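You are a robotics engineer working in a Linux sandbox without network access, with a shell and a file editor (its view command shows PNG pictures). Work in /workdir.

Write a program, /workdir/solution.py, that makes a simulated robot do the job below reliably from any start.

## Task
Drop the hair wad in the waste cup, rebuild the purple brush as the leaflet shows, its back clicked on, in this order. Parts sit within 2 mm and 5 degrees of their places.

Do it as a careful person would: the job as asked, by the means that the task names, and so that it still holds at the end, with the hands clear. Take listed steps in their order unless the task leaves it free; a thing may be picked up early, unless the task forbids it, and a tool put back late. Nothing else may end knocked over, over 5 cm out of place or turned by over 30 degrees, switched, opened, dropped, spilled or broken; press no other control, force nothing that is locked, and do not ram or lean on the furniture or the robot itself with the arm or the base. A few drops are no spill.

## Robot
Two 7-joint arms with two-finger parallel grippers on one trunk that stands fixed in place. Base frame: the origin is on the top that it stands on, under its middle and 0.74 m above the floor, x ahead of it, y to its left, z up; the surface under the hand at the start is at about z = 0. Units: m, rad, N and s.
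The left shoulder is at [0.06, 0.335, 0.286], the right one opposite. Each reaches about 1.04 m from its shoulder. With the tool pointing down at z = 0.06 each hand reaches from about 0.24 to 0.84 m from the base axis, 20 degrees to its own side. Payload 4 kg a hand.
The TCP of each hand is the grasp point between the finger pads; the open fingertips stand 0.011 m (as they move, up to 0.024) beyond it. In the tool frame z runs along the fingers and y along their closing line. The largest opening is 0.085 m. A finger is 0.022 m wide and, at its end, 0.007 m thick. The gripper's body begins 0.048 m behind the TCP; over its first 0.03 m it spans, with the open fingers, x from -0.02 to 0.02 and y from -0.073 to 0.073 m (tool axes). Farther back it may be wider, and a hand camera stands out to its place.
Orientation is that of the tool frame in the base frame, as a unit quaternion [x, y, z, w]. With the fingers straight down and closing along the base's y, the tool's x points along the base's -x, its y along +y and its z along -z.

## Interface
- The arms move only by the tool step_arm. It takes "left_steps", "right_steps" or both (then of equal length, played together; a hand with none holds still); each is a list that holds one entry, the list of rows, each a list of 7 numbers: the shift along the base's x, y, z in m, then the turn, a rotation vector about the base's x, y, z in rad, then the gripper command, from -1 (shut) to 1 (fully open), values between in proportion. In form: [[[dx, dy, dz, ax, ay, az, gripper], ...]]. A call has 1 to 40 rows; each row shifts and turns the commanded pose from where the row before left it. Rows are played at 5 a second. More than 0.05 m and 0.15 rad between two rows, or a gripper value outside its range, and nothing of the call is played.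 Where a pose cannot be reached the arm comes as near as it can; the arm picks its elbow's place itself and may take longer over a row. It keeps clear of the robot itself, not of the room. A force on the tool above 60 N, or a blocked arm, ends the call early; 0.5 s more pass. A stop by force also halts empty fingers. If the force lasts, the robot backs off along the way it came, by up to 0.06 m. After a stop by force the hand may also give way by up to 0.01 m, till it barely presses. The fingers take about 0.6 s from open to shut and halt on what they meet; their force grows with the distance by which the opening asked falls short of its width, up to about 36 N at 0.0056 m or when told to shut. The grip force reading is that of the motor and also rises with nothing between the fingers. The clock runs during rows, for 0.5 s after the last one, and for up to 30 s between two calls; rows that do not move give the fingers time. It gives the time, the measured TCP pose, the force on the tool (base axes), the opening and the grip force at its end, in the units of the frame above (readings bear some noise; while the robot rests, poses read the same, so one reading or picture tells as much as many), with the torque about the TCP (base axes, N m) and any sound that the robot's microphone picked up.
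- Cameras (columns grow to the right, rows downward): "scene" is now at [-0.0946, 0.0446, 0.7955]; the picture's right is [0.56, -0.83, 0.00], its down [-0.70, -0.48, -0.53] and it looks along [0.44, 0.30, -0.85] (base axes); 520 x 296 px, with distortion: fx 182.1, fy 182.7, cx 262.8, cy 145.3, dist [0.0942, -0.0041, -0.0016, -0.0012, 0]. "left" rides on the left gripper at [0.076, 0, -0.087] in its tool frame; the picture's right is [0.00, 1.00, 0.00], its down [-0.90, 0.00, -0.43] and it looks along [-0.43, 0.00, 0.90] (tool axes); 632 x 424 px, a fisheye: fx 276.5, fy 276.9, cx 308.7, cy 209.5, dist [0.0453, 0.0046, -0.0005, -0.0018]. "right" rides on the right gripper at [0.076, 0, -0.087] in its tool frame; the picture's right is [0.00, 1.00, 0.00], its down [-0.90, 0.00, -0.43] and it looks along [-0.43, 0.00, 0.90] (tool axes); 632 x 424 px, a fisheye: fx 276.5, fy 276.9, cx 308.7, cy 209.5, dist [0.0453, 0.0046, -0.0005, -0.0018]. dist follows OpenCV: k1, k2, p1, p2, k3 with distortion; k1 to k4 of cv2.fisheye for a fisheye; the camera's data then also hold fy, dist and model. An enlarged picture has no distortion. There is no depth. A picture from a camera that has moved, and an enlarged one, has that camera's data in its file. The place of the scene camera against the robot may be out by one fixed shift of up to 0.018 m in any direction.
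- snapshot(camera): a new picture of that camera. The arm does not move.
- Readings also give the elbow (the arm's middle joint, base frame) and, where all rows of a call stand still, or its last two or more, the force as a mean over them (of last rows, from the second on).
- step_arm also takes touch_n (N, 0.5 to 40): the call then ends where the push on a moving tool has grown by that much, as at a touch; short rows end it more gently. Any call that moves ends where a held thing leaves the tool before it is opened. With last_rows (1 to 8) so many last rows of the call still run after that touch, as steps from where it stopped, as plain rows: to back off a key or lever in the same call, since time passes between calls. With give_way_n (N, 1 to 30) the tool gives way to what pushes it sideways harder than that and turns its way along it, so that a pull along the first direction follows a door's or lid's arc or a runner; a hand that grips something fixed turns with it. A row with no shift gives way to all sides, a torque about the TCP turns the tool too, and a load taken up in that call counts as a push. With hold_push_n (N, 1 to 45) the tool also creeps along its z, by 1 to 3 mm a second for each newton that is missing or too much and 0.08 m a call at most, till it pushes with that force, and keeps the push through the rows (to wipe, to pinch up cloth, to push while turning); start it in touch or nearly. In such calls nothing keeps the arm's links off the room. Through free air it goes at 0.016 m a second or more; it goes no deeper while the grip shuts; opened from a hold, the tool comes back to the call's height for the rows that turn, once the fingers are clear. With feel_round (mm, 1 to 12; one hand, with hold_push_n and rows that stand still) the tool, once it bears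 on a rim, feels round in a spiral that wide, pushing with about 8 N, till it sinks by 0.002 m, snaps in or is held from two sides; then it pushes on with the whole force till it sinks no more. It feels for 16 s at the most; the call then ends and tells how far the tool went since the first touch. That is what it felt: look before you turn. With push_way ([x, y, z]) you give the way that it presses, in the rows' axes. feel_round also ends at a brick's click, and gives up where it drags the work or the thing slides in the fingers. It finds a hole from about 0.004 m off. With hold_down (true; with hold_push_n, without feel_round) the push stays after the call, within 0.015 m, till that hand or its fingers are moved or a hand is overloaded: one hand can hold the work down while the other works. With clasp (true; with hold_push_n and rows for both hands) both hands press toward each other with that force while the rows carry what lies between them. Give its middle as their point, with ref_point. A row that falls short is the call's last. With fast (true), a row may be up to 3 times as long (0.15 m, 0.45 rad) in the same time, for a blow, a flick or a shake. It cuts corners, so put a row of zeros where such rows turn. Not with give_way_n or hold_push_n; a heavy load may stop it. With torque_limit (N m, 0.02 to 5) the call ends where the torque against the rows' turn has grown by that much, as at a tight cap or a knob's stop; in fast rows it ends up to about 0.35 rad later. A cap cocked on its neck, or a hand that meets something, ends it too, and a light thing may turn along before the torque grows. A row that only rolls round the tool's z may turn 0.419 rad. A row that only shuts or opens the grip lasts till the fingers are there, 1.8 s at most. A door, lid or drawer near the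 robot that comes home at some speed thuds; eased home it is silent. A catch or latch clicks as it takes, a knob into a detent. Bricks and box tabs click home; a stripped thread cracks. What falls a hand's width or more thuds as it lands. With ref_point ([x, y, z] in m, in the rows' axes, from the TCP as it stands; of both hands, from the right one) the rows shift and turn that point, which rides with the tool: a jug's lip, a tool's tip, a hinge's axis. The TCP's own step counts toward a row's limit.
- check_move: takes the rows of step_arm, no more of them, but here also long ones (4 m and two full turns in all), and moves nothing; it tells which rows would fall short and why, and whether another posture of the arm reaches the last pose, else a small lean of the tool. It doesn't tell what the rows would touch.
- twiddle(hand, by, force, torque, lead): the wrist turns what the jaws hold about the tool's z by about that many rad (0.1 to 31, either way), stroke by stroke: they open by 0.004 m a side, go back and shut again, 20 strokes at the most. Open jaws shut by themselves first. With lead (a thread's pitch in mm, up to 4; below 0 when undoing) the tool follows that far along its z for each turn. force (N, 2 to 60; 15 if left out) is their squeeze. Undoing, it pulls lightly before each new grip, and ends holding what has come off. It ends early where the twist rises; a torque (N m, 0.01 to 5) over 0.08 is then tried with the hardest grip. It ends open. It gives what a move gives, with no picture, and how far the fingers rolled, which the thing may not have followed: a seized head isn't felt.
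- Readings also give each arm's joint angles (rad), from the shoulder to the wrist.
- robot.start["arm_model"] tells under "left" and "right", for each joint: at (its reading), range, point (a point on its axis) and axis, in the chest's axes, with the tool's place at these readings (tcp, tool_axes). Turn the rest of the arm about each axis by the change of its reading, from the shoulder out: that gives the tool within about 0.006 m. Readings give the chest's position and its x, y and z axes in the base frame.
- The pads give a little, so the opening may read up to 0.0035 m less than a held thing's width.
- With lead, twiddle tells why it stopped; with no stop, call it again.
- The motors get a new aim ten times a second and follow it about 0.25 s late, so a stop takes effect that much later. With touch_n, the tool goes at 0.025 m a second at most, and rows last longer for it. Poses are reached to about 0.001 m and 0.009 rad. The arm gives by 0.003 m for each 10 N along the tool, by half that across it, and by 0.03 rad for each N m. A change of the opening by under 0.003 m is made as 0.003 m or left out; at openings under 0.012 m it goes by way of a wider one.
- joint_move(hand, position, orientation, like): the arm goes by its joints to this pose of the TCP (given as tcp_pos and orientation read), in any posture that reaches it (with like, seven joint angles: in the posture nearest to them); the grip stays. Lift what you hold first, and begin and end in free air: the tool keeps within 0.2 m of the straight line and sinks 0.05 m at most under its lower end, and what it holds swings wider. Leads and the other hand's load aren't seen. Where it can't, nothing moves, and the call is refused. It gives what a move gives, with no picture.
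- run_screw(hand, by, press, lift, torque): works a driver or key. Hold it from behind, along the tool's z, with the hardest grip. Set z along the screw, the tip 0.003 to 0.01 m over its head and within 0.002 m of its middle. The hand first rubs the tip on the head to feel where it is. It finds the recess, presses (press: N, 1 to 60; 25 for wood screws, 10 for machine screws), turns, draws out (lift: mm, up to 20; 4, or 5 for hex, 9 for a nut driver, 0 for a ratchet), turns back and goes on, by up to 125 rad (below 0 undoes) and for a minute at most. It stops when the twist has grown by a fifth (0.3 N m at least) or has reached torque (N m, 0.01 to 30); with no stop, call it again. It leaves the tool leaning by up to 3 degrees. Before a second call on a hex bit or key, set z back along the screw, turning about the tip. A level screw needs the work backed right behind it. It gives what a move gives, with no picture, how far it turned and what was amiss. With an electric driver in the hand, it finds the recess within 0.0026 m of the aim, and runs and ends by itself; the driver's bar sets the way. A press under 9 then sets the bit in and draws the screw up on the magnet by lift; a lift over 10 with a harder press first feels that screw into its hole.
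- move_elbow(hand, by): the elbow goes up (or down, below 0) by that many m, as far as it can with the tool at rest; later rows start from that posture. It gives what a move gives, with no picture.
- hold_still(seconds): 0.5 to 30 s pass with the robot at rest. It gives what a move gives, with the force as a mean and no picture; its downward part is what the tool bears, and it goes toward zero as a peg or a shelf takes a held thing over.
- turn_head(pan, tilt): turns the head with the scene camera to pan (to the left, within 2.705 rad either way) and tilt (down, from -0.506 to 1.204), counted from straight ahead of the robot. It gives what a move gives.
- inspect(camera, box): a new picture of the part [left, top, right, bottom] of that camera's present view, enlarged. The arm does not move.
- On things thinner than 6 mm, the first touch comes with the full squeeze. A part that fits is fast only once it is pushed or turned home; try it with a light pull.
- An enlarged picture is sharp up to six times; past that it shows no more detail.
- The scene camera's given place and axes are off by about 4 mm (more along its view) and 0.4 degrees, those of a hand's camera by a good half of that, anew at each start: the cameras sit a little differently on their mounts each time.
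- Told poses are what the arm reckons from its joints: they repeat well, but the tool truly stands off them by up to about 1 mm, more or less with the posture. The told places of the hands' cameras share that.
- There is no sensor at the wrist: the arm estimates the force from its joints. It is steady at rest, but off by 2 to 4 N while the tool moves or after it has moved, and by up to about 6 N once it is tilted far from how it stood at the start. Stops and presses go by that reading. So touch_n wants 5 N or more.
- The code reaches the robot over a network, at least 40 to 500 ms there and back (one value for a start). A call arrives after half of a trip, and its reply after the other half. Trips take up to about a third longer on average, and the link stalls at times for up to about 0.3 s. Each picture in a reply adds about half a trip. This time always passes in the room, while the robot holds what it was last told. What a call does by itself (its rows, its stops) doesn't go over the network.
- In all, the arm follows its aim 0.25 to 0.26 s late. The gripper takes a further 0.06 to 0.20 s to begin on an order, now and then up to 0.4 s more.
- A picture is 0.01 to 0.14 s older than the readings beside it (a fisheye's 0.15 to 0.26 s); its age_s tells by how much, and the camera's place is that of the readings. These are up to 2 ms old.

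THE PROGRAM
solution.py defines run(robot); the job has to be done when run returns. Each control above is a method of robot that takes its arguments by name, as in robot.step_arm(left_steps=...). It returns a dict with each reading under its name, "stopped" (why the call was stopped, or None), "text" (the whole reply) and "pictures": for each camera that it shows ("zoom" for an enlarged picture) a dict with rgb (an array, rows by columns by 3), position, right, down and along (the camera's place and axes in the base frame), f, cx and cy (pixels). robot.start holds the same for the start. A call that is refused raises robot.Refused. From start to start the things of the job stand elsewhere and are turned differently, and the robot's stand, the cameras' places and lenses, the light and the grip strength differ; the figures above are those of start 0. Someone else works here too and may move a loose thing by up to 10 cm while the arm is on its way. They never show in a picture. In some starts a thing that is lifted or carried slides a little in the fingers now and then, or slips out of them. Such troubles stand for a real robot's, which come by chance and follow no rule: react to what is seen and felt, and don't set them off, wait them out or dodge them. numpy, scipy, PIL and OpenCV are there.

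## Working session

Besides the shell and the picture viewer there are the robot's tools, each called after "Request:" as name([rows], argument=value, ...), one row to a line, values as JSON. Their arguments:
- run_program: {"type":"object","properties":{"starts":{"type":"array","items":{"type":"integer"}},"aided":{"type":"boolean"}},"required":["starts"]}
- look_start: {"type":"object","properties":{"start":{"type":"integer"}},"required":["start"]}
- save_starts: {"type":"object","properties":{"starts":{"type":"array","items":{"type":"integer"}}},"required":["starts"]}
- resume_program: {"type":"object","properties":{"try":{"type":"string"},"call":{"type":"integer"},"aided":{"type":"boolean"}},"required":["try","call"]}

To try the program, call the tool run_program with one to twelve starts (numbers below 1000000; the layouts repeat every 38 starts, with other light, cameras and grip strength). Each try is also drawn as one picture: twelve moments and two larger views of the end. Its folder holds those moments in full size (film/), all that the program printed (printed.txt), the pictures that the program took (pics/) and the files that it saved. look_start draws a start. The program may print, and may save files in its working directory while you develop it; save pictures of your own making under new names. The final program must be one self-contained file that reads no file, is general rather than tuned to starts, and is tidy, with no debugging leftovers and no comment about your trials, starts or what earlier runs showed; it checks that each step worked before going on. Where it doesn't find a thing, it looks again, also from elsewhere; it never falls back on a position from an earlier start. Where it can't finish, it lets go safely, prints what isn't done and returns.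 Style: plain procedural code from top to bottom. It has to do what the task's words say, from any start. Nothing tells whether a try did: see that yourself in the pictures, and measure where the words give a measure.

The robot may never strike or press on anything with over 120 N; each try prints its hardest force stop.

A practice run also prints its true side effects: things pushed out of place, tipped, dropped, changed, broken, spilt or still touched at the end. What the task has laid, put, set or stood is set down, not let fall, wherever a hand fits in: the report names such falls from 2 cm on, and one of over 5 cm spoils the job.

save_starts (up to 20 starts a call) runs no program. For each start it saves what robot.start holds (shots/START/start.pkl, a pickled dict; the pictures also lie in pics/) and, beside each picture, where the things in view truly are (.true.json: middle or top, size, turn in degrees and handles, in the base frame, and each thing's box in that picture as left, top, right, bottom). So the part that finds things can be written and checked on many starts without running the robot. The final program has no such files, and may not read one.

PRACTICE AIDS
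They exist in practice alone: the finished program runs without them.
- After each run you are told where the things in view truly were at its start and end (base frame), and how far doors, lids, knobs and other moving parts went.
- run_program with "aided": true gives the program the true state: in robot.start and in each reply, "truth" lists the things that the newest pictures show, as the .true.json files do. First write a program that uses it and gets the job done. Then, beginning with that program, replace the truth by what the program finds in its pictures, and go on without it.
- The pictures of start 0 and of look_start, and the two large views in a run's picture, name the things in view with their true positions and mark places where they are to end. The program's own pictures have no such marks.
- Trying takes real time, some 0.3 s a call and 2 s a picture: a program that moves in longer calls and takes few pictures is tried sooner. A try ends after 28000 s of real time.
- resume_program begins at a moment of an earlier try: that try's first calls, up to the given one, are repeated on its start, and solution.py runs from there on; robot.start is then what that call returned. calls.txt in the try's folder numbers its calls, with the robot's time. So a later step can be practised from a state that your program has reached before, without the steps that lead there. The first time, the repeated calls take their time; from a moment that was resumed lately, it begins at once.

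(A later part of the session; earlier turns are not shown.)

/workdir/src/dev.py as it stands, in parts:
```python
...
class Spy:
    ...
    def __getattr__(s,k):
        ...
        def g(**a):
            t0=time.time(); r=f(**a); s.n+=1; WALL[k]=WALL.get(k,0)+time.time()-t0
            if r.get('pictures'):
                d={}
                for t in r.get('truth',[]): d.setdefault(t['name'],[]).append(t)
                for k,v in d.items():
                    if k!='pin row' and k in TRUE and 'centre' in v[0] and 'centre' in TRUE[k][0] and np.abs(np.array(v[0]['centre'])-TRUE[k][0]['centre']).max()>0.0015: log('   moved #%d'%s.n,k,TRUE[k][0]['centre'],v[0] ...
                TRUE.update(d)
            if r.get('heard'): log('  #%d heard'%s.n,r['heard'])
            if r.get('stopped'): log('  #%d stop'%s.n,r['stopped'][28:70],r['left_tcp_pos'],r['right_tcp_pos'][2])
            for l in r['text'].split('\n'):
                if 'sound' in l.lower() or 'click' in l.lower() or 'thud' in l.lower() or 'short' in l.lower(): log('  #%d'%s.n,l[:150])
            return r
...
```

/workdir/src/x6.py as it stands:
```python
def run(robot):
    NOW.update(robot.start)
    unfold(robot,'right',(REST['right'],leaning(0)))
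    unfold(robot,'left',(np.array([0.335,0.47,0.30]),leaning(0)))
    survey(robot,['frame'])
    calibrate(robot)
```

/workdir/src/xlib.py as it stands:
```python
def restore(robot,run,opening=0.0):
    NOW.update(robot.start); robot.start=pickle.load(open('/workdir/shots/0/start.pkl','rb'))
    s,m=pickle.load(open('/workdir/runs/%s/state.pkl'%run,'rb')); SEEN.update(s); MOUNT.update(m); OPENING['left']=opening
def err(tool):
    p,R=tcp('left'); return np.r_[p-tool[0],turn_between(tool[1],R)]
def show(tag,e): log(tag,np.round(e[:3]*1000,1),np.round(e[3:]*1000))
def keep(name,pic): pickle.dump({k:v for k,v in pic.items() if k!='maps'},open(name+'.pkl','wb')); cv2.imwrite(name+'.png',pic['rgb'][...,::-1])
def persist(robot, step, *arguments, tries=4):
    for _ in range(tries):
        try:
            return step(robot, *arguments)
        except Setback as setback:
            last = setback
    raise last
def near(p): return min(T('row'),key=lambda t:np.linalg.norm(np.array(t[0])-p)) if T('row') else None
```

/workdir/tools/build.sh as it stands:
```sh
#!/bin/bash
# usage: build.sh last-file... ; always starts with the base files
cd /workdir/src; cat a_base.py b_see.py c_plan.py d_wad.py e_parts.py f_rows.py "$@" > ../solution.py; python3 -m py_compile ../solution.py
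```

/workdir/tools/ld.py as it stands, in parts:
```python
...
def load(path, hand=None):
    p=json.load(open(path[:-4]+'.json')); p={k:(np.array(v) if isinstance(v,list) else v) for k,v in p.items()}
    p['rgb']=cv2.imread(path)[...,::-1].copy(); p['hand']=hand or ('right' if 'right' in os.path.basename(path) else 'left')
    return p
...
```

Request:
run_program(starts=[1,2,27,10])

```text
start 1: the program crashed; ended at 7 s after 1 calls; force stops 0; side effects: none; picture: runs/019_start1/film.png
truly, at the start (base frame, m): hair wad middle [0.413, 0.543, 0.051], turned 0.0 degrees; waste cup top [0.38, 0.673, 0.016], turned -90.0 degrees; red brush cushion middle [0.243, 0.199, 0.02], turned -89.0 degrees; pin row middle [0.402, 0.455, 0.027], turned 0.0 degrees; pin row middle [0.402, 0.413, 0.027], turned 0.0 degrees; pin row middle [0.402, 0.371, 0.027], turned 0.0 degrees; pin row middle [0.402, 0.329, 0.027], turned 0.0 degrees; pin row middle [0.402, 0.287, 0.027], turned 0.0 degrees; pin row middle [0.402, 0.245, 0.027], turned 0.0 degrees; pin row middle [0.402, 0.203, 0.027], turned 0.0 degrees; pin row middle [0.402, 0.161, 0.027], turned 0.0 degrees; pin row middle [0.402, 0.119, 0.027], turned 0.0 degrees; pin row middle [0.402, 0.077, 0.027], turned 0.0 degrees; purple brush back middle [0.251, 0.055, 0.019], turned -120.0 degrees; yellow t-shirt middle [0.203, -0.185, 0.035], its own corners (two of the hem, then the upper outer ends) [[0.123, -0.179, 0.002], [0.202, -0.159, 0.001], [0.221, -0.283, 0.001], [0.143, -0.112, 0.003]], the middle of its top edge [0.296, -0.237, 0.002], 18% lying open; hairbrush middle [0.34, 0.543, 0.029], turned 0.0 degrees
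truly, at the end (base frame, m): hair wad middle [0.413, 0.543, 0.051], turned 0.0 degrees; waste cup top [0.38, 0.673, 0.016], turned -90.0 degrees; red brush cushion middle [0.243, 0.199, 0.02], turned -89.0 degrees; pin row middle [0.402, 0.455, 0.027], turned 0.0 degrees; pin row middle [0.402, 0.413, 0.027], turned 0.0 degrees; pin row middle [0.402, 0.371, 0.027], turned 0.0 degrees; pin row middle [0.402, 0.329, 0.027], turned 0.0 degrees; pin row middle [0.402, 0.287, 0.027], turned 0.0 degrees; pin row middle [0.402, 0.245, 0.027], turned 0.0 degrees; pin row middle [0.402, 0.203, 0.027], turned 0.0 degrees; pin row middle [0.402, 0.161, 0.027], turned 0.0 degrees; pin row middle [0.402, 0.119, 0.027], turned 0.0 degrees; pin row middle [0.402, 0.077, 0.027], turned 0.0 degrees; purple brush back middle [0.251, 0.055, 0.019], turned -120.0 degrees; yellow t-shirt middle [0.203, -0.185, 0.035], its own corners (two of the hem, then the upper outer ends) [[0.123, -0.179, 0.002], [0.202, -0.159, 0.001], [0.221, -0.283, 0.001], [0.143, -0.112, 0.003]], the middle of its top edge [0.296, -0.237, 0.002], 18% lying open; hairbrush middle [0.34, 0.543, 0.029], turned 0.0 degrees
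Traceback (most recent call last):
  File "solution.py", line 982, in run
    try: _run(SPY)
         ~~~~^^^^^
  File "solution.py", line 927, in run
    unfold(robot,'right',(REST['right'],leaning(0)))
    ~~~~~~^^^^^^^^^^^^^^^^^^^^^^^^^^^^^^^^^^^^^^^^^^
  File "solution.py", line 169, in unfold
    NOW.update(robot.joint_move(hand=hand, position=pose[0].tolist(), like=[float(q) for q in posture],
               ~~~~~~~~~~~~~~~~^^^^^^^^^^^^^^^^^^^^^^^^^^^^^^^^^^^^^^^^^^^^^^^^^^^^^^^^^^^^^^^^^^^^^^^^
  File "solution.py", line 944, in g
    t0=time.time(); r=f(**a); s.n+=1; WALL[k]=WALL.get(k,0)+time.time()-t0
                                                       ^
UnboundLocalError: cannot access local variable 'k' where it is not associated with a value

start 2: the program crashed; ended at 2 s after 1 calls; force stops 0; side effects: none; picture: runs/019_start2/film.png
truly, at the start (base frame, m): hair wad middle [0.423, 0.665, 0.051], turned 0.0 degrees; waste cup top [0.38, 0.773, 0.016], turned -90.0 degrees; red brush cushion middle [0.389, 0.09, 0.014], turned 91.0 degrees; pin row middle [0.402, 0.555, 0.027], turned 0.0 degrees; pin row middle [0.402, 0.513, 0.027], turned 0.0 degrees; pin row middle [0.402, 0.471, 0.027], turned 0.0 degrees; pin row middle [0.402, 0.429, 0.027], turned 0.0 degrees; pin row middle [0.402, 0.387, 0.027], turned 0.0 degrees; pin row middle [0.402, 0.345, 0.027], turned 0.0 degrees; pin row middle [0.402, 0.303, 0.027], turned 0.0 degrees; pin row middle [0.402, 0.261, 0.027], turned 0.0 degrees; pin row middle [0.402, 0.219, 0.027], turned 0.0 degrees; pin row middle [0.402, 0.177, 0.027], turned 0.0 degrees; purple brush back middle [0.275, 0.144, 0.019], turned -92.0 degrees; brush leaflet middle [0.598, 0.564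, 0.133], turned -87.0 degrees; purple brush handle middle [0.295, 0.455, 0.043], turned -90.0 degrees
truly, at the end (base frame, m): hair wad middle [0.423, 0.665, 0.051], turned 0.0 degrees; waste cup top [0.38, 0.773, 0.016], turned -90.0 degrees; red brush cushion middle [0.389, 0.09, 0.014], turned 91.0 degrees; pin row middle [0.402, 0.555, 0.027], turned 0.0 degrees; pin row middle [0.402, 0.513, 0.027], turned 0.0 degrees; pin row middle [0.402, 0.471, 0.027], turned 0.0 degrees; pin row middle [0.402, 0.429, 0.027], turned 0.0 degrees; pin row middle [0.402, 0.387, 0.027], turned 0.0 degrees; pin row middle [0.402, 0.345, 0.027], turned 0.0 degrees; pin row middle [0.402, 0.303, 0.027], turned 0.0 degrees; pin row middle [0.402, 0.261, 0.027], turned 0.0 degrees; pin row middle [0.402, 0.219, 0.027], turned 0.0 degrees; pin row middle [0.402, 0.177, 0.027], turned 0.0 degrees; purple brush back middle [0.275, 0.144, 0.019], turned -92.0 degrees; brush leaflet middle [0.598, 0.564, 0.133], turned -87.0 degrees; purple brush handle middle [0.295, 0.455, 0.043], turned -90.0 degrees
Traceback (most recent call last):
  File "solution.py", line 982, in run
    try: _run(SPY)
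         ~~~~^^^^^
  File "solution.py", line 927, in run
    unfold(robot,'right',(REST['right'],leaning(0)))
    ~~~~~~^^^^^^^^^^^^^^^^^^^^^^^^^^^^^^^^^^^^^^^^^^
  File "solution.py", line 169, in unfold
    NOW.update(robot.joint_move(hand=hand, position=pose[0].tolist(), like=[float(q) for q in posture],
               ~~~~~~~~~~~~~~~~^^^^^^^^^^^^^^^^^^^^^^^^^^^^^^^^^^^^^^^^^^^^^^^^^^^^^^^^^^^^^^^^^^^^^^^^
  File "solution.py", line 944, in g
    t0=time.time(); r=f(**a); s.n+=1; WALL[k]=WALL.get(k,0)+time.time()-t0
                                                       ^
UnboundLocalError: cannot access local variable 'k' where it is not associated with a value

start 27: the program crashed; ended at 7 s after 1 calls; force stops 0; side effects: none; picture: runs/019_start27/film.png
truly, at the start (base frame, m): hair wad middle [0.423, 0.515, 0.051], turned 0.0 degrees; waste cup top [0.38, 0.623, 0.016], turned -90.0 degrees; red brush cushion middle [0.223, 0.155, 0.018], turned 160.0 degrees; pin row middle [0.402, 0.405, 0.027], turned 0.0 degrees; pin row middle [0.402, 0.363, 0.027], turned 0.0 degrees; pin row middle [0.402, 0.321, 0.027], turned 0.0 degrees; pin row middle [0.402, 0.279, 0.027], turned 0.0 degrees; pin row middle [0.402, 0.237, 0.027], turned 0.0 degrees; pin row middle [0.402, 0.195, 0.027], turned 0.0 degrees; pin row middle [0.402, 0.153, 0.027], turned 0.0 degrees; pin row middle [0.402, 0.111, 0.027], turned 0.0 degrees; pin row middle [0.402, 0.069, 0.027], turned 0.0 degrees; pin row middle [0.402, 0.027, 0.027], turned 0.0 degrees; purple brush back middle [0.221, -0.027, 0.013], turned 144.0 degrees; hairbrush middle [0.35, 0.515, 0.029], turned 0.0 degrees; waste cup middle [0.38, 0.623, 0.042], turned -90.0 degrees
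truly, at the end (base frame, m): hair wad middle [0.423, 0.515, 0.051], turned 0.0 degrees; waste cup top [0.38, 0.623, 0.016], turned -90.0 degrees; red brush cushion middle [0.223, 0.155, 0.018], turned 160.0 degrees; pin row middle [0.402, 0.405, 0.027], turned 0.0 degrees; pin row middle [0.402, 0.363, 0.027], turned 0.0 degrees; pin row middle [0.402, 0.321, 0.027], turned 0.0 degrees; pin row middle [0.402, 0.279, 0.027], turned 0.0 degrees; pin row middle [0.402, 0.237, 0.027], turned 0.0 degrees; pin row middle [0.402, 0.195, 0.027], turned 0.0 degrees; pin row middle [0.402, 0.153, 0.027], turned 0.0 degrees; pin row middle [0.402, 0.111, 0.027], turned 0.0 degrees; pin row middle [0.402, 0.069, 0.027], turned 0.0 degrees; pin row middle [0.402, 0.027, 0.027], turned 0.0 degrees; purple brush back middle [0.221, -0.027, 0.013], turned 144.0 degrees; yellow t-shirt middle [0.203, -0.235, 0.035], its own corners (two of the hem, then the upper outer ends) [[0.123, -0.229, 0.002], [0.202, -0.209, 0.001], [0.221, -0.333, 0.001], [0.143, -0.162, 0.003]], the middle of its top edge [0.296, -0.287, 0.002], 18% lying open; hairbrush middle [0.35, 0.515, 0.029], turned 0.0 degrees
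Traceback (most recent call last):
  File "solution.py", line 982, in run
    try: _run(SPY)
         ~~~~^^^^^
  File "solution.py", line 927, in run
    unfold(robot,'right',(REST['right'],leaning(0)))
    ~~~~~~^^^^^^^^^^^^^^^^^^^^^^^^^^^^^^^^^^^^^^^^^^
  File "solution.py", line 169, in unfold
    NOW.update(robot.joint_move(hand=hand, position=pose[0].tolist(), like=[float(q) for q in posture],
               ~~~~~~~~~~~~~~~~^^^^^^^^^^^^^^^^^^^^^^^^^^^^^^^^^^^^^^^^^^^^^^^^^^^^^^^^^^^^^^^^^^^^^^^^
  File "solution.py", line 944, in g
    t0=time.time(); r=f(**a); s.n+=1; WALL[k]=WALL.get(k,0)+time.time()-t0
                                                       ^
UnboundLocalError: cannot access local variable 'k' where it is not associated with a value

start 10: the program crashed; ended at 7 s after 1 calls; force stops 0; side effects: none; picture: runs/019_start10/film.png
truly, at the start (base frame, m): hair wad middle [0.423, 0.615, 0.051], turned 0.0 degrees; waste cup top [0.38, 0.723, 0.016], turned -90.0 degrees; red brush cushion middle [0.224, 0.217, 0.018], turned 100.0 degrees; pin row middle [0.402, 0.505, 0.027], turned 0.0 degrees; pin row middle [0.402, 0.463, 0.027], turned 0.0 degrees; pin row middle [0.402, 0.421, 0.027], turned 0.0 degrees; pin row middle [0.402, 0.379, 0.027], turned 0.0 degrees; pin row middle [0.402, 0.337, 0.027], turned 0.0 degrees; pin row middle [0.402, 0.295, 0.027], turned 0.0 degrees; pin row middle [0.402, 0.253, 0.027], turned 0.0 degrees; pin row middle [0.402, 0.211, 0.027], turned 0.0 degrees; pin row middle [0.402, 0.169, 0.027], turned 0.0 degrees; pin row middle [0.402, 0.127, 0.027], turned 0.0 degrees; purple brush back middle [0.255, 0.1, 0.019], turned 140.0 degrees; purple brush handle middle [0.295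, 0.405, 0.043], turned -90.0 degrees; brush board middle [0.35, 0.425, 0.023], turned -90.0 degrees
truly, at the end (base frame, m): hair wad middle [0.423, 0.615, 0.051], turned 0.0 degrees; waste cup top [0.38, 0.723, 0.016], turned -90.0 degrees; red brush cushion middle [0.224, 0.217, 0.018], turned 100.0 degrees; pin row middle [0.402, 0.505, 0.027], turned 0.0 degrees; pin row middle [0.402, 0.463, 0.027], turned 0.0 degrees; pin row middle [0.402, 0.421, 0.027], turned 0.0 degrees; pin row middle [0.402, 0.379, 0.027], turned 0.0 degrees; pin row middle [0.402, 0.337, 0.027], turned 0.0 degrees; pin row middle [0.402, 0.295, 0.027], turned 0.0 degrees; pin row middle [0.402, 0.253, 0.027], turned 0.0 degrees; pin row middle [0.402, 0.211, 0.027], turned 0.0 degrees; pin row middle [0.402, 0.169, 0.027], turned 0.0 degrees; pin row middle [0.402, 0.127, 0.027], turned 0.0 degrees; purple brush back middle [0.255, 0.1, 0.019], turned 140.0 degrees; purple brush handle middle [0.295, 0.405, 0.043], turned -90.0 degrees; yellow t-shirt middle [0.203, -0.135, 0.035], its own corners (two of the hem, then the upper outer ends) [[0.123, -0.129, 0.002], [0.202, -0.109, 0.001], [0.221, -0.233, 0.001], [0.143, -0.062, 0.003]], the middle of its top edge [0.296, -0.187, 0.002], 18% lying open
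Traceback (most recent call last):
  File "solution.py", line 982, in run
    try: _run(SPY)
         ~~~~^^^^^
  File "solution.py", line 927, in run
    unfold(robot,'right',(REST['right'],leaning(0)))
    ~~~~~~^^^^^^^^^^^^^^^^^^^^^^^^^^^^^^^^^^^^^^^^^^
  File "solution.py", line 169, in unfold
    NOW.update(robot.joint_move(hand=hand, position=pose[0].tolist(), like=[float(q) for q in posture],
               ~~~~~~~~~~~~~~~~^^^^^^^^^^^^^^^^^^^^^^^^^^^^^^^^^^^^^^^^^^^^^^^^^^^^^^^^^^^^^^^^^^^^^^^^
  File "solution.py", line 944, in g
    t0=time.time(); r=f(**a); s.n+=1; WALL[k]=WALL.get(k,0)+time.time()-t0
                                                       ^
UnboundLocalError: cannot access local variable 'k' where it is not associated with a value
```

```bash
cd /workdir; cat runs/019*/log.txt | cut -c1-200
```

```text
wall {} cpu 1
wall {} cpu 1
wall {} cpu 1
wall {} cpu 1
```

```bash
cd /workdir; sed -i 's/for k,v in d.items():/for n,v in d.items():/; s/if k!=.pin row. and k in TRUE and .centre. in v\[0\] and .centre. in TRUE\[k\]\[0\] and np.abs(np.array(v\[0\]\[.centre.\])-TRUE\[k\]\[0\]\[.centre.\]).max()>0.0015: log(.   moved #%d.%s.n,k,TRUE\[k\]\[0\]/if n!="pin row" and n in TRUE and "centre" in v[0] and "centre" in TRUE[n][0] and np.abs(np.array(v[0]["centre"])-TRUE[n][0]["centre"]).max()>0.0015: log("   moved #%d"%s.n,n,TRUE[n][0]/' src/dev.py; grep -n "moved" src/dev.py | cut -c1-120; tools/build.sh xlib.py x6.py dev.py; python3 -m pyflakes solution.py 2>&1 | head -5
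cat > tools/mock.py <<'E'
# smoke test: replays saved pictures, ideal arm
import sys,os,runpy,pickle,numpy as np
sys.path.insert(0,'/workdir/tools')
from scipy.spatial.transform import Rotation as Rot
os.makedirs('/tmp/mock',exist_ok=True); os.chdir('/tmp/mock')
class R:
    Refused=RuntimeError
    def __init__(s): s.start=pickle.load(open('/workdir/shots/0/start.pkl','rb')); s.d={k:v for k,v in s.start.items() if k!='pictures'}; s.d.update(stopped=None,text='')
    def joint_move(s,hand,position,orientation,like): s.d[hand+'_tcp_pos']=position; s.d[hand+'_orientation']=orientation; return dict(s.d)
    def step_arm(s,**a):
        for h in ('left','right'):
            for r in a.get(h+'_steps',[[]])[0]:
                s.d[h+'_tcp_pos']=np.array(s.d[h+'_tcp_pos'])+r[:3]; s.d[h+'_orientation']=(Rot.from_rotvec(r[3:6])*Rot.from_quat(s.d[h+'_orientation'])).as_quat(); s.d[h+'_gripper_width']=(r[6]+1)*.0425
        return dict(s.d)
    def snapshot(s,camera): return dict(s.d,pictures=s.start['pictures'])
    def inspect(s,camera,box): return dict(s.d,pictures={'zoom':s.start['pictures'][camera]})
runpy.run_path('/workdir/solution.py')['run'](R())
E
python3 tools/mock.py 2>&1 | tail -3; tail -3 /tmp/mock/log.txt | cut -c1-150
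```

```text
19:                    if n!="pin row" and n in TRUE and "centre" in v[0] and "centre" in TRUE[n][0] and np.abs(np.array
python3.13: No module named pyflakes
  File "/workdir/solution.py", line 565, in calibrate
    raise Setback("the views of the frame don't agree")
<run_path>.Setback: the views of the frame don't agree
#5 t0 search frame [248.0 471.0 40.0] y90.0 t0.0 s0.78 T[]
#17 t0 fit frame [248.1 470.4 40.0] y90.9 t0.0 share 0.44 [ 0.1 -0.1  0.2 -1.  -0.8 -0.3] T[]
wall {'joint_move': 0, 'step_arm': 0, 'snapshot': 0, 'inspect': 0} cpu 2
```

Request:
run_program(starts=[1,2,27], aided=true)

```text
start 1: the program ran to its end; ended at 36 s after 17 calls; force stops 0; side effects: none; picture: runs/020_start1/film.png
truly, at the start (base frame, m): hair wad middle [0.413, 0.543, 0.051], turned 0.0 degrees; waste cup top [0.38, 0.673, 0.016], turned -90.0 degrees; red brush cushion middle [0.243, 0.199, 0.02], turned -89.0 degrees; pin row middle [0.402, 0.455, 0.027], turned 0.0 degrees; pin row middle [0.402, 0.413, 0.027], turned 0.0 degrees; pin row middle [0.402, 0.371, 0.027], turned 0.0 degrees; pin row middle [0.402, 0.329, 0.027], turned 0.0 degrees; pin row middle [0.402, 0.287, 0.027], turned 0.0 degrees; pin row middle [0.402, 0.245, 0.027], turned 0.0 degrees; pin row middle [0.402, 0.203, 0.027], turned 0.0 degrees; pin row middle [0.402, 0.161, 0.027], turned 0.0 degrees; pin row middle [0.402, 0.119, 0.027], turned 0.0 degrees; pin row middle [0.402, 0.077, 0.027], turned 0.0 degrees; purple brush back middle [0.251, 0.055, 0.019], turned -120.0 degrees; yellow t-shirt middle [0.203, -0.185, 0.035], its own corners (two of the hem, then the upper outer ends) [[0.123, -0.179, 0.002], [0.202, -0.159, 0.001], [0.221, -0.283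, 0.001], [0.143, -0.112, 0.003]], the middle of its top edge [0.296, -0.237, 0.002], 18% lying open; hairbrush middle [0.34, 0.543, 0.029], turned 0.0 degrees
truly, at the end (base frame, m): hair wad middle [0.413, 0.543, 0.051], turned 0.0 degrees; waste cup top [0.38, 0.673, 0.016], turned -90.0 degrees; red brush cushion middle [0.243, 0.199, 0.02], turned -89.0 degrees; pin row middle [0.402, 0.455, 0.027], turned 0.0 degrees; pin row middle [0.402, 0.413, 0.027], turned 0.0 degrees; pin row middle [0.402, 0.371, 0.027], turned 0.0 degrees; pin row middle [0.402, 0.329, 0.027], turned 0.0 degrees; pin row middle [0.402, 0.287, 0.027], turned 0.0 degrees; pin row middle [0.402, 0.245, 0.027], turned 0.0 degrees; pin row middle [0.402, 0.203, 0.027], turned 0.0 degrees; pin row middle [0.402, 0.161, 0.027], turned 0.0 degrees; pin row middle [0.402, 0.119, 0.027], turned 0.0 degrees; pin row middle [0.402, 0.077, 0.027], turned 0.0 degrees; purple brush back middle [0.251, 0.055, 0.019], turned -120.0 degrees; purple brush handle middle [0.295, 0.355, 0.043], turned -90.0 degrees; brush board middle [0.35, 0.375, 0.023], turned -90.0 degrees

start 2: the program ran to its end; ended at 35 s after 18 calls; force stops 0; side effects: none; picture: runs/020_start2/film.png
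truly, at the start (base frame, m): hair wad middle [0.423, 0.665, 0.051], turned 0.0 degrees; waste cup top [0.38, 0.773, 0.016], turned -90.0 degrees; red brush cushion middle [0.389, 0.09, 0.014], turned 91.0 degrees; pin row middle [0.402, 0.555, 0.027], turned 0.0 degrees; pin row middle [0.402, 0.513, 0.027], turned 0.0 degrees; pin row middle [0.402, 0.471, 0.027], turned 0.0 degrees; pin row middle [0.402, 0.429, 0.027], turned 0.0 degrees; pin row middle [0.402, 0.387, 0.027], turned 0.0 degrees; pin row middle [0.402, 0.345, 0.027], turned 0.0 degrees; pin row middle [0.402, 0.303, 0.027], turned 0.0 degrees; pin row middle [0.402, 0.261, 0.027], turned 0.0 degrees; pin row middle [0.402, 0.219, 0.027], turned 0.0 degrees; pin row middle [0.402, 0.177, 0.027], turned 0.0 degrees; purple brush back middle [0.275, 0.144, 0.019], turned -92.0 degrees; brush leaflet middle [0.598, 0.564, 0.133], turned -87.0 degrees; purple brush handle middle [0.295, 0.455, 0.043], turned -90.0 degrees
truly, at the end (base frame, m): hair wad middle [0.423, 0.665, 0.051], turned 0.0 degrees; waste cup top [0.38, 0.773, 0.016], turned -90.0 degrees; red brush cushion middle [0.389, 0.09, 0.014], turned 91.0 degrees; pin row middle [0.402, 0.555, 0.027], turned 0.0 degrees; pin row middle [0.402, 0.513, 0.027], turned 0.0 degrees; pin row middle [0.402, 0.471, 0.027], turned 0.0 degrees; pin row middle [0.402, 0.429, 0.027], turned 0.0 degrees; pin row middle [0.402, 0.387, 0.027], turned 0.0 degrees; pin row middle [0.402, 0.345, 0.027], turned 0.0 degrees; pin row middle [0.402, 0.303, 0.027], turned 0.0 degrees; pin row middle [0.402, 0.261, 0.027], turned 0.0 degrees; pin row middle [0.402, 0.219, 0.027], turned 0.0 degrees; pin row middle [0.402, 0.177, 0.027], turned 0.0 degrees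; purple brush back middle [0.275, 0.144, 0.019], turned -92.0 degrees; purple brush handle middle [0.295, 0.455, 0.043], turned -90.0 degrees; brush board middle [0.35, 0.475, 0.023], turned -90.0 degrees

start 27: the program ran to its end; ended at 39 s after 17 calls; force stops 0; side effects: none; picture: runs/020_start27/film.png
truly, at the start (base frame, m): hair wad middle [0.423, 0.515, 0.051], turned 0.0 degrees; waste cup top [0.38, 0.623, 0.016], turned -90.0 degrees; red brush cushion middle [0.223, 0.155, 0.018], turned 160.0 degrees; pin row middle [0.402, 0.405, 0.027], turned 0.0 degrees; pin row middle [0.402, 0.363, 0.027], turned 0.0 degrees; pin row middle [0.402, 0.321, 0.027], turned 0.0 degrees; pin row middle [0.402, 0.279, 0.027], turned 0.0 degrees; pin row middle [0.402, 0.237, 0.027], turned 0.0 degrees; pin row middle [0.402, 0.195, 0.027], turned 0.0 degrees; pin row middle [0.402, 0.153, 0.027], turned 0.0 degrees; pin row middle [0.402, 0.111, 0.027], turned 0.0 degrees; pin row middle [0.402, 0.069, 0.027], turned 0.0 degrees; pin row middle [0.402, 0.027, 0.027], turned 0.0 degrees; purple brush back middle [0.221, -0.027, 0.013], turned 144.0 degrees; hairbrush middle [0.35, 0.515, 0.029], turned 0.0 degrees; waste cup middle [0.38, 0.623, 0.042], turned -90.0 degrees
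truly, at the end (base frame, m): hair wad middle [0.423, 0.515, 0.051], turned 0.0 degrees; waste cup top [0.38, 0.623, 0.016], turned -90.0 degrees; red brush cushion middle [0.223, 0.155, 0.018], turned 160.0 degrees; pin row middle [0.402, 0.405, 0.027], turned 0.0 degrees; pin row middle [0.402, 0.363, 0.027], turned 0.0 degrees; pin row middle [0.402, 0.321, 0.027], turned 0.0 degrees; pin row middle [0.402, 0.279, 0.027], turned 0.0 degrees; pin row middle [0.402, 0.237, 0.027], turned 0.0 degrees; pin row middle [0.402, 0.195, 0.027], turned 0.0 degrees; pin row middle [0.402, 0.153, 0.027], turned 0.0 degrees; pin row middle [0.402, 0.111, 0.027], turned 0.0 degrees; pin row middle [0.402, 0.069, 0.027], turned 0.0 degrees; pin row middle [0.402, 0.027, 0.027], turned 0.0 degrees; purple brush back middle [0.221, -0.027, 0.013], turned 144.0 degrees; purple brush handle middle [0.295, 0.305, 0.043], turned -90.0 degrees; brush board middle [0.35, 0.325, 0.023], turned -90.0 degrees
```

```bash
cd /workdir; cat runs/020*/log.txt | cut -c1-200
```

```text
#5 t19 search frame [296.0 419.0 40.0] y89.0 t0.0 s0.76 T[([0.295, 0.355, 0.043], -90.0, 0)]
#17 t36 fit frame [294.8 419.5 40.0] y90.1 t0.0 share 0.97 [-1.  -0.3  0.3 -0.9 -0.7 -1.3] T[([0.295, 0.355, 0.043], -90.0, 0)]
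wall {'joint_move': 16, 'step_arm': 20, 'snapshot': 3, 'inspect': 9} cpu 2
  #1 stop m was blocked (forearm on something outsid [0.3867, 0.5396, 0.3883] 0.3771
#6 t18 search frame [294.0 521.0 40.0] y89.0 t0.0 s0.81 T[([0.295, 0.455, 0.043], -90.0, 0)]
#18 t35 fit frame [295.0 520.3 40.0] y90.0 t0.0 share 0.95 [ 1.1 -2.1 -0.8  0.5 -1.6 -3.5] T[([0.295, 0.455, 0.043], -90.0, 0)]
wall {'joint_move': 12, 'step_arm': 24, 'snapshot': 2, 'inspect': 9} cpu 2
#5 t18 search frame [295.0 374.0 40.0] y89.0 t0.0 s0.76 T[]
#17 t39 fit frame [296.0 369.9 39.9] y90.0 t0.0 share 0.97 [ 3.3 -2.3 -0.2  0.6 -0.5 -3.2] T[([0.295, 0.305, 0.043], -90.0, 0)]
wall {'joint_move': 16, 'step_arm': 22, 'snapshot': 3, 'inspect': 9} cpu 2
```

```bash
cd /workdir; ls src tools; wc -l src/*.py
```

```text
src:
a_base.py
b_see.py
c_plan.py
d_wad.py
dev.py
e_parts.py
f_rows.py
x1.py
x2.py
x3.py
x4.py
x5.py
x6.py
x_survey.py
xlib.py

tools:
build.sh
cal1.py
cal2.py
cat.py
col.py
e1.py
e2.py
e3.py
e4.py
e5.py
e6.py
e7.py
explib.py
kin.py
ld.py
mock.py
mont.py
motion.py
rect.py
t1.py
t2.py
t3.py
vis.py
wb.py
  172 src/a_base.py
  227 src/b_see.py
  217 src/c_plan.py
  101 src/d_wad.py
   54 src/dev.py
  155 src/e_parts.py
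   37 src/f_rows.py
   18 src/x1.py
   19 src/x2.py
   21 src/x3.py
   24 src/x4.py
   15 src/x5.py
    6 src/x6.py
   11 src/x_survey.py
   15 src/xlib.py
 1092 total
```

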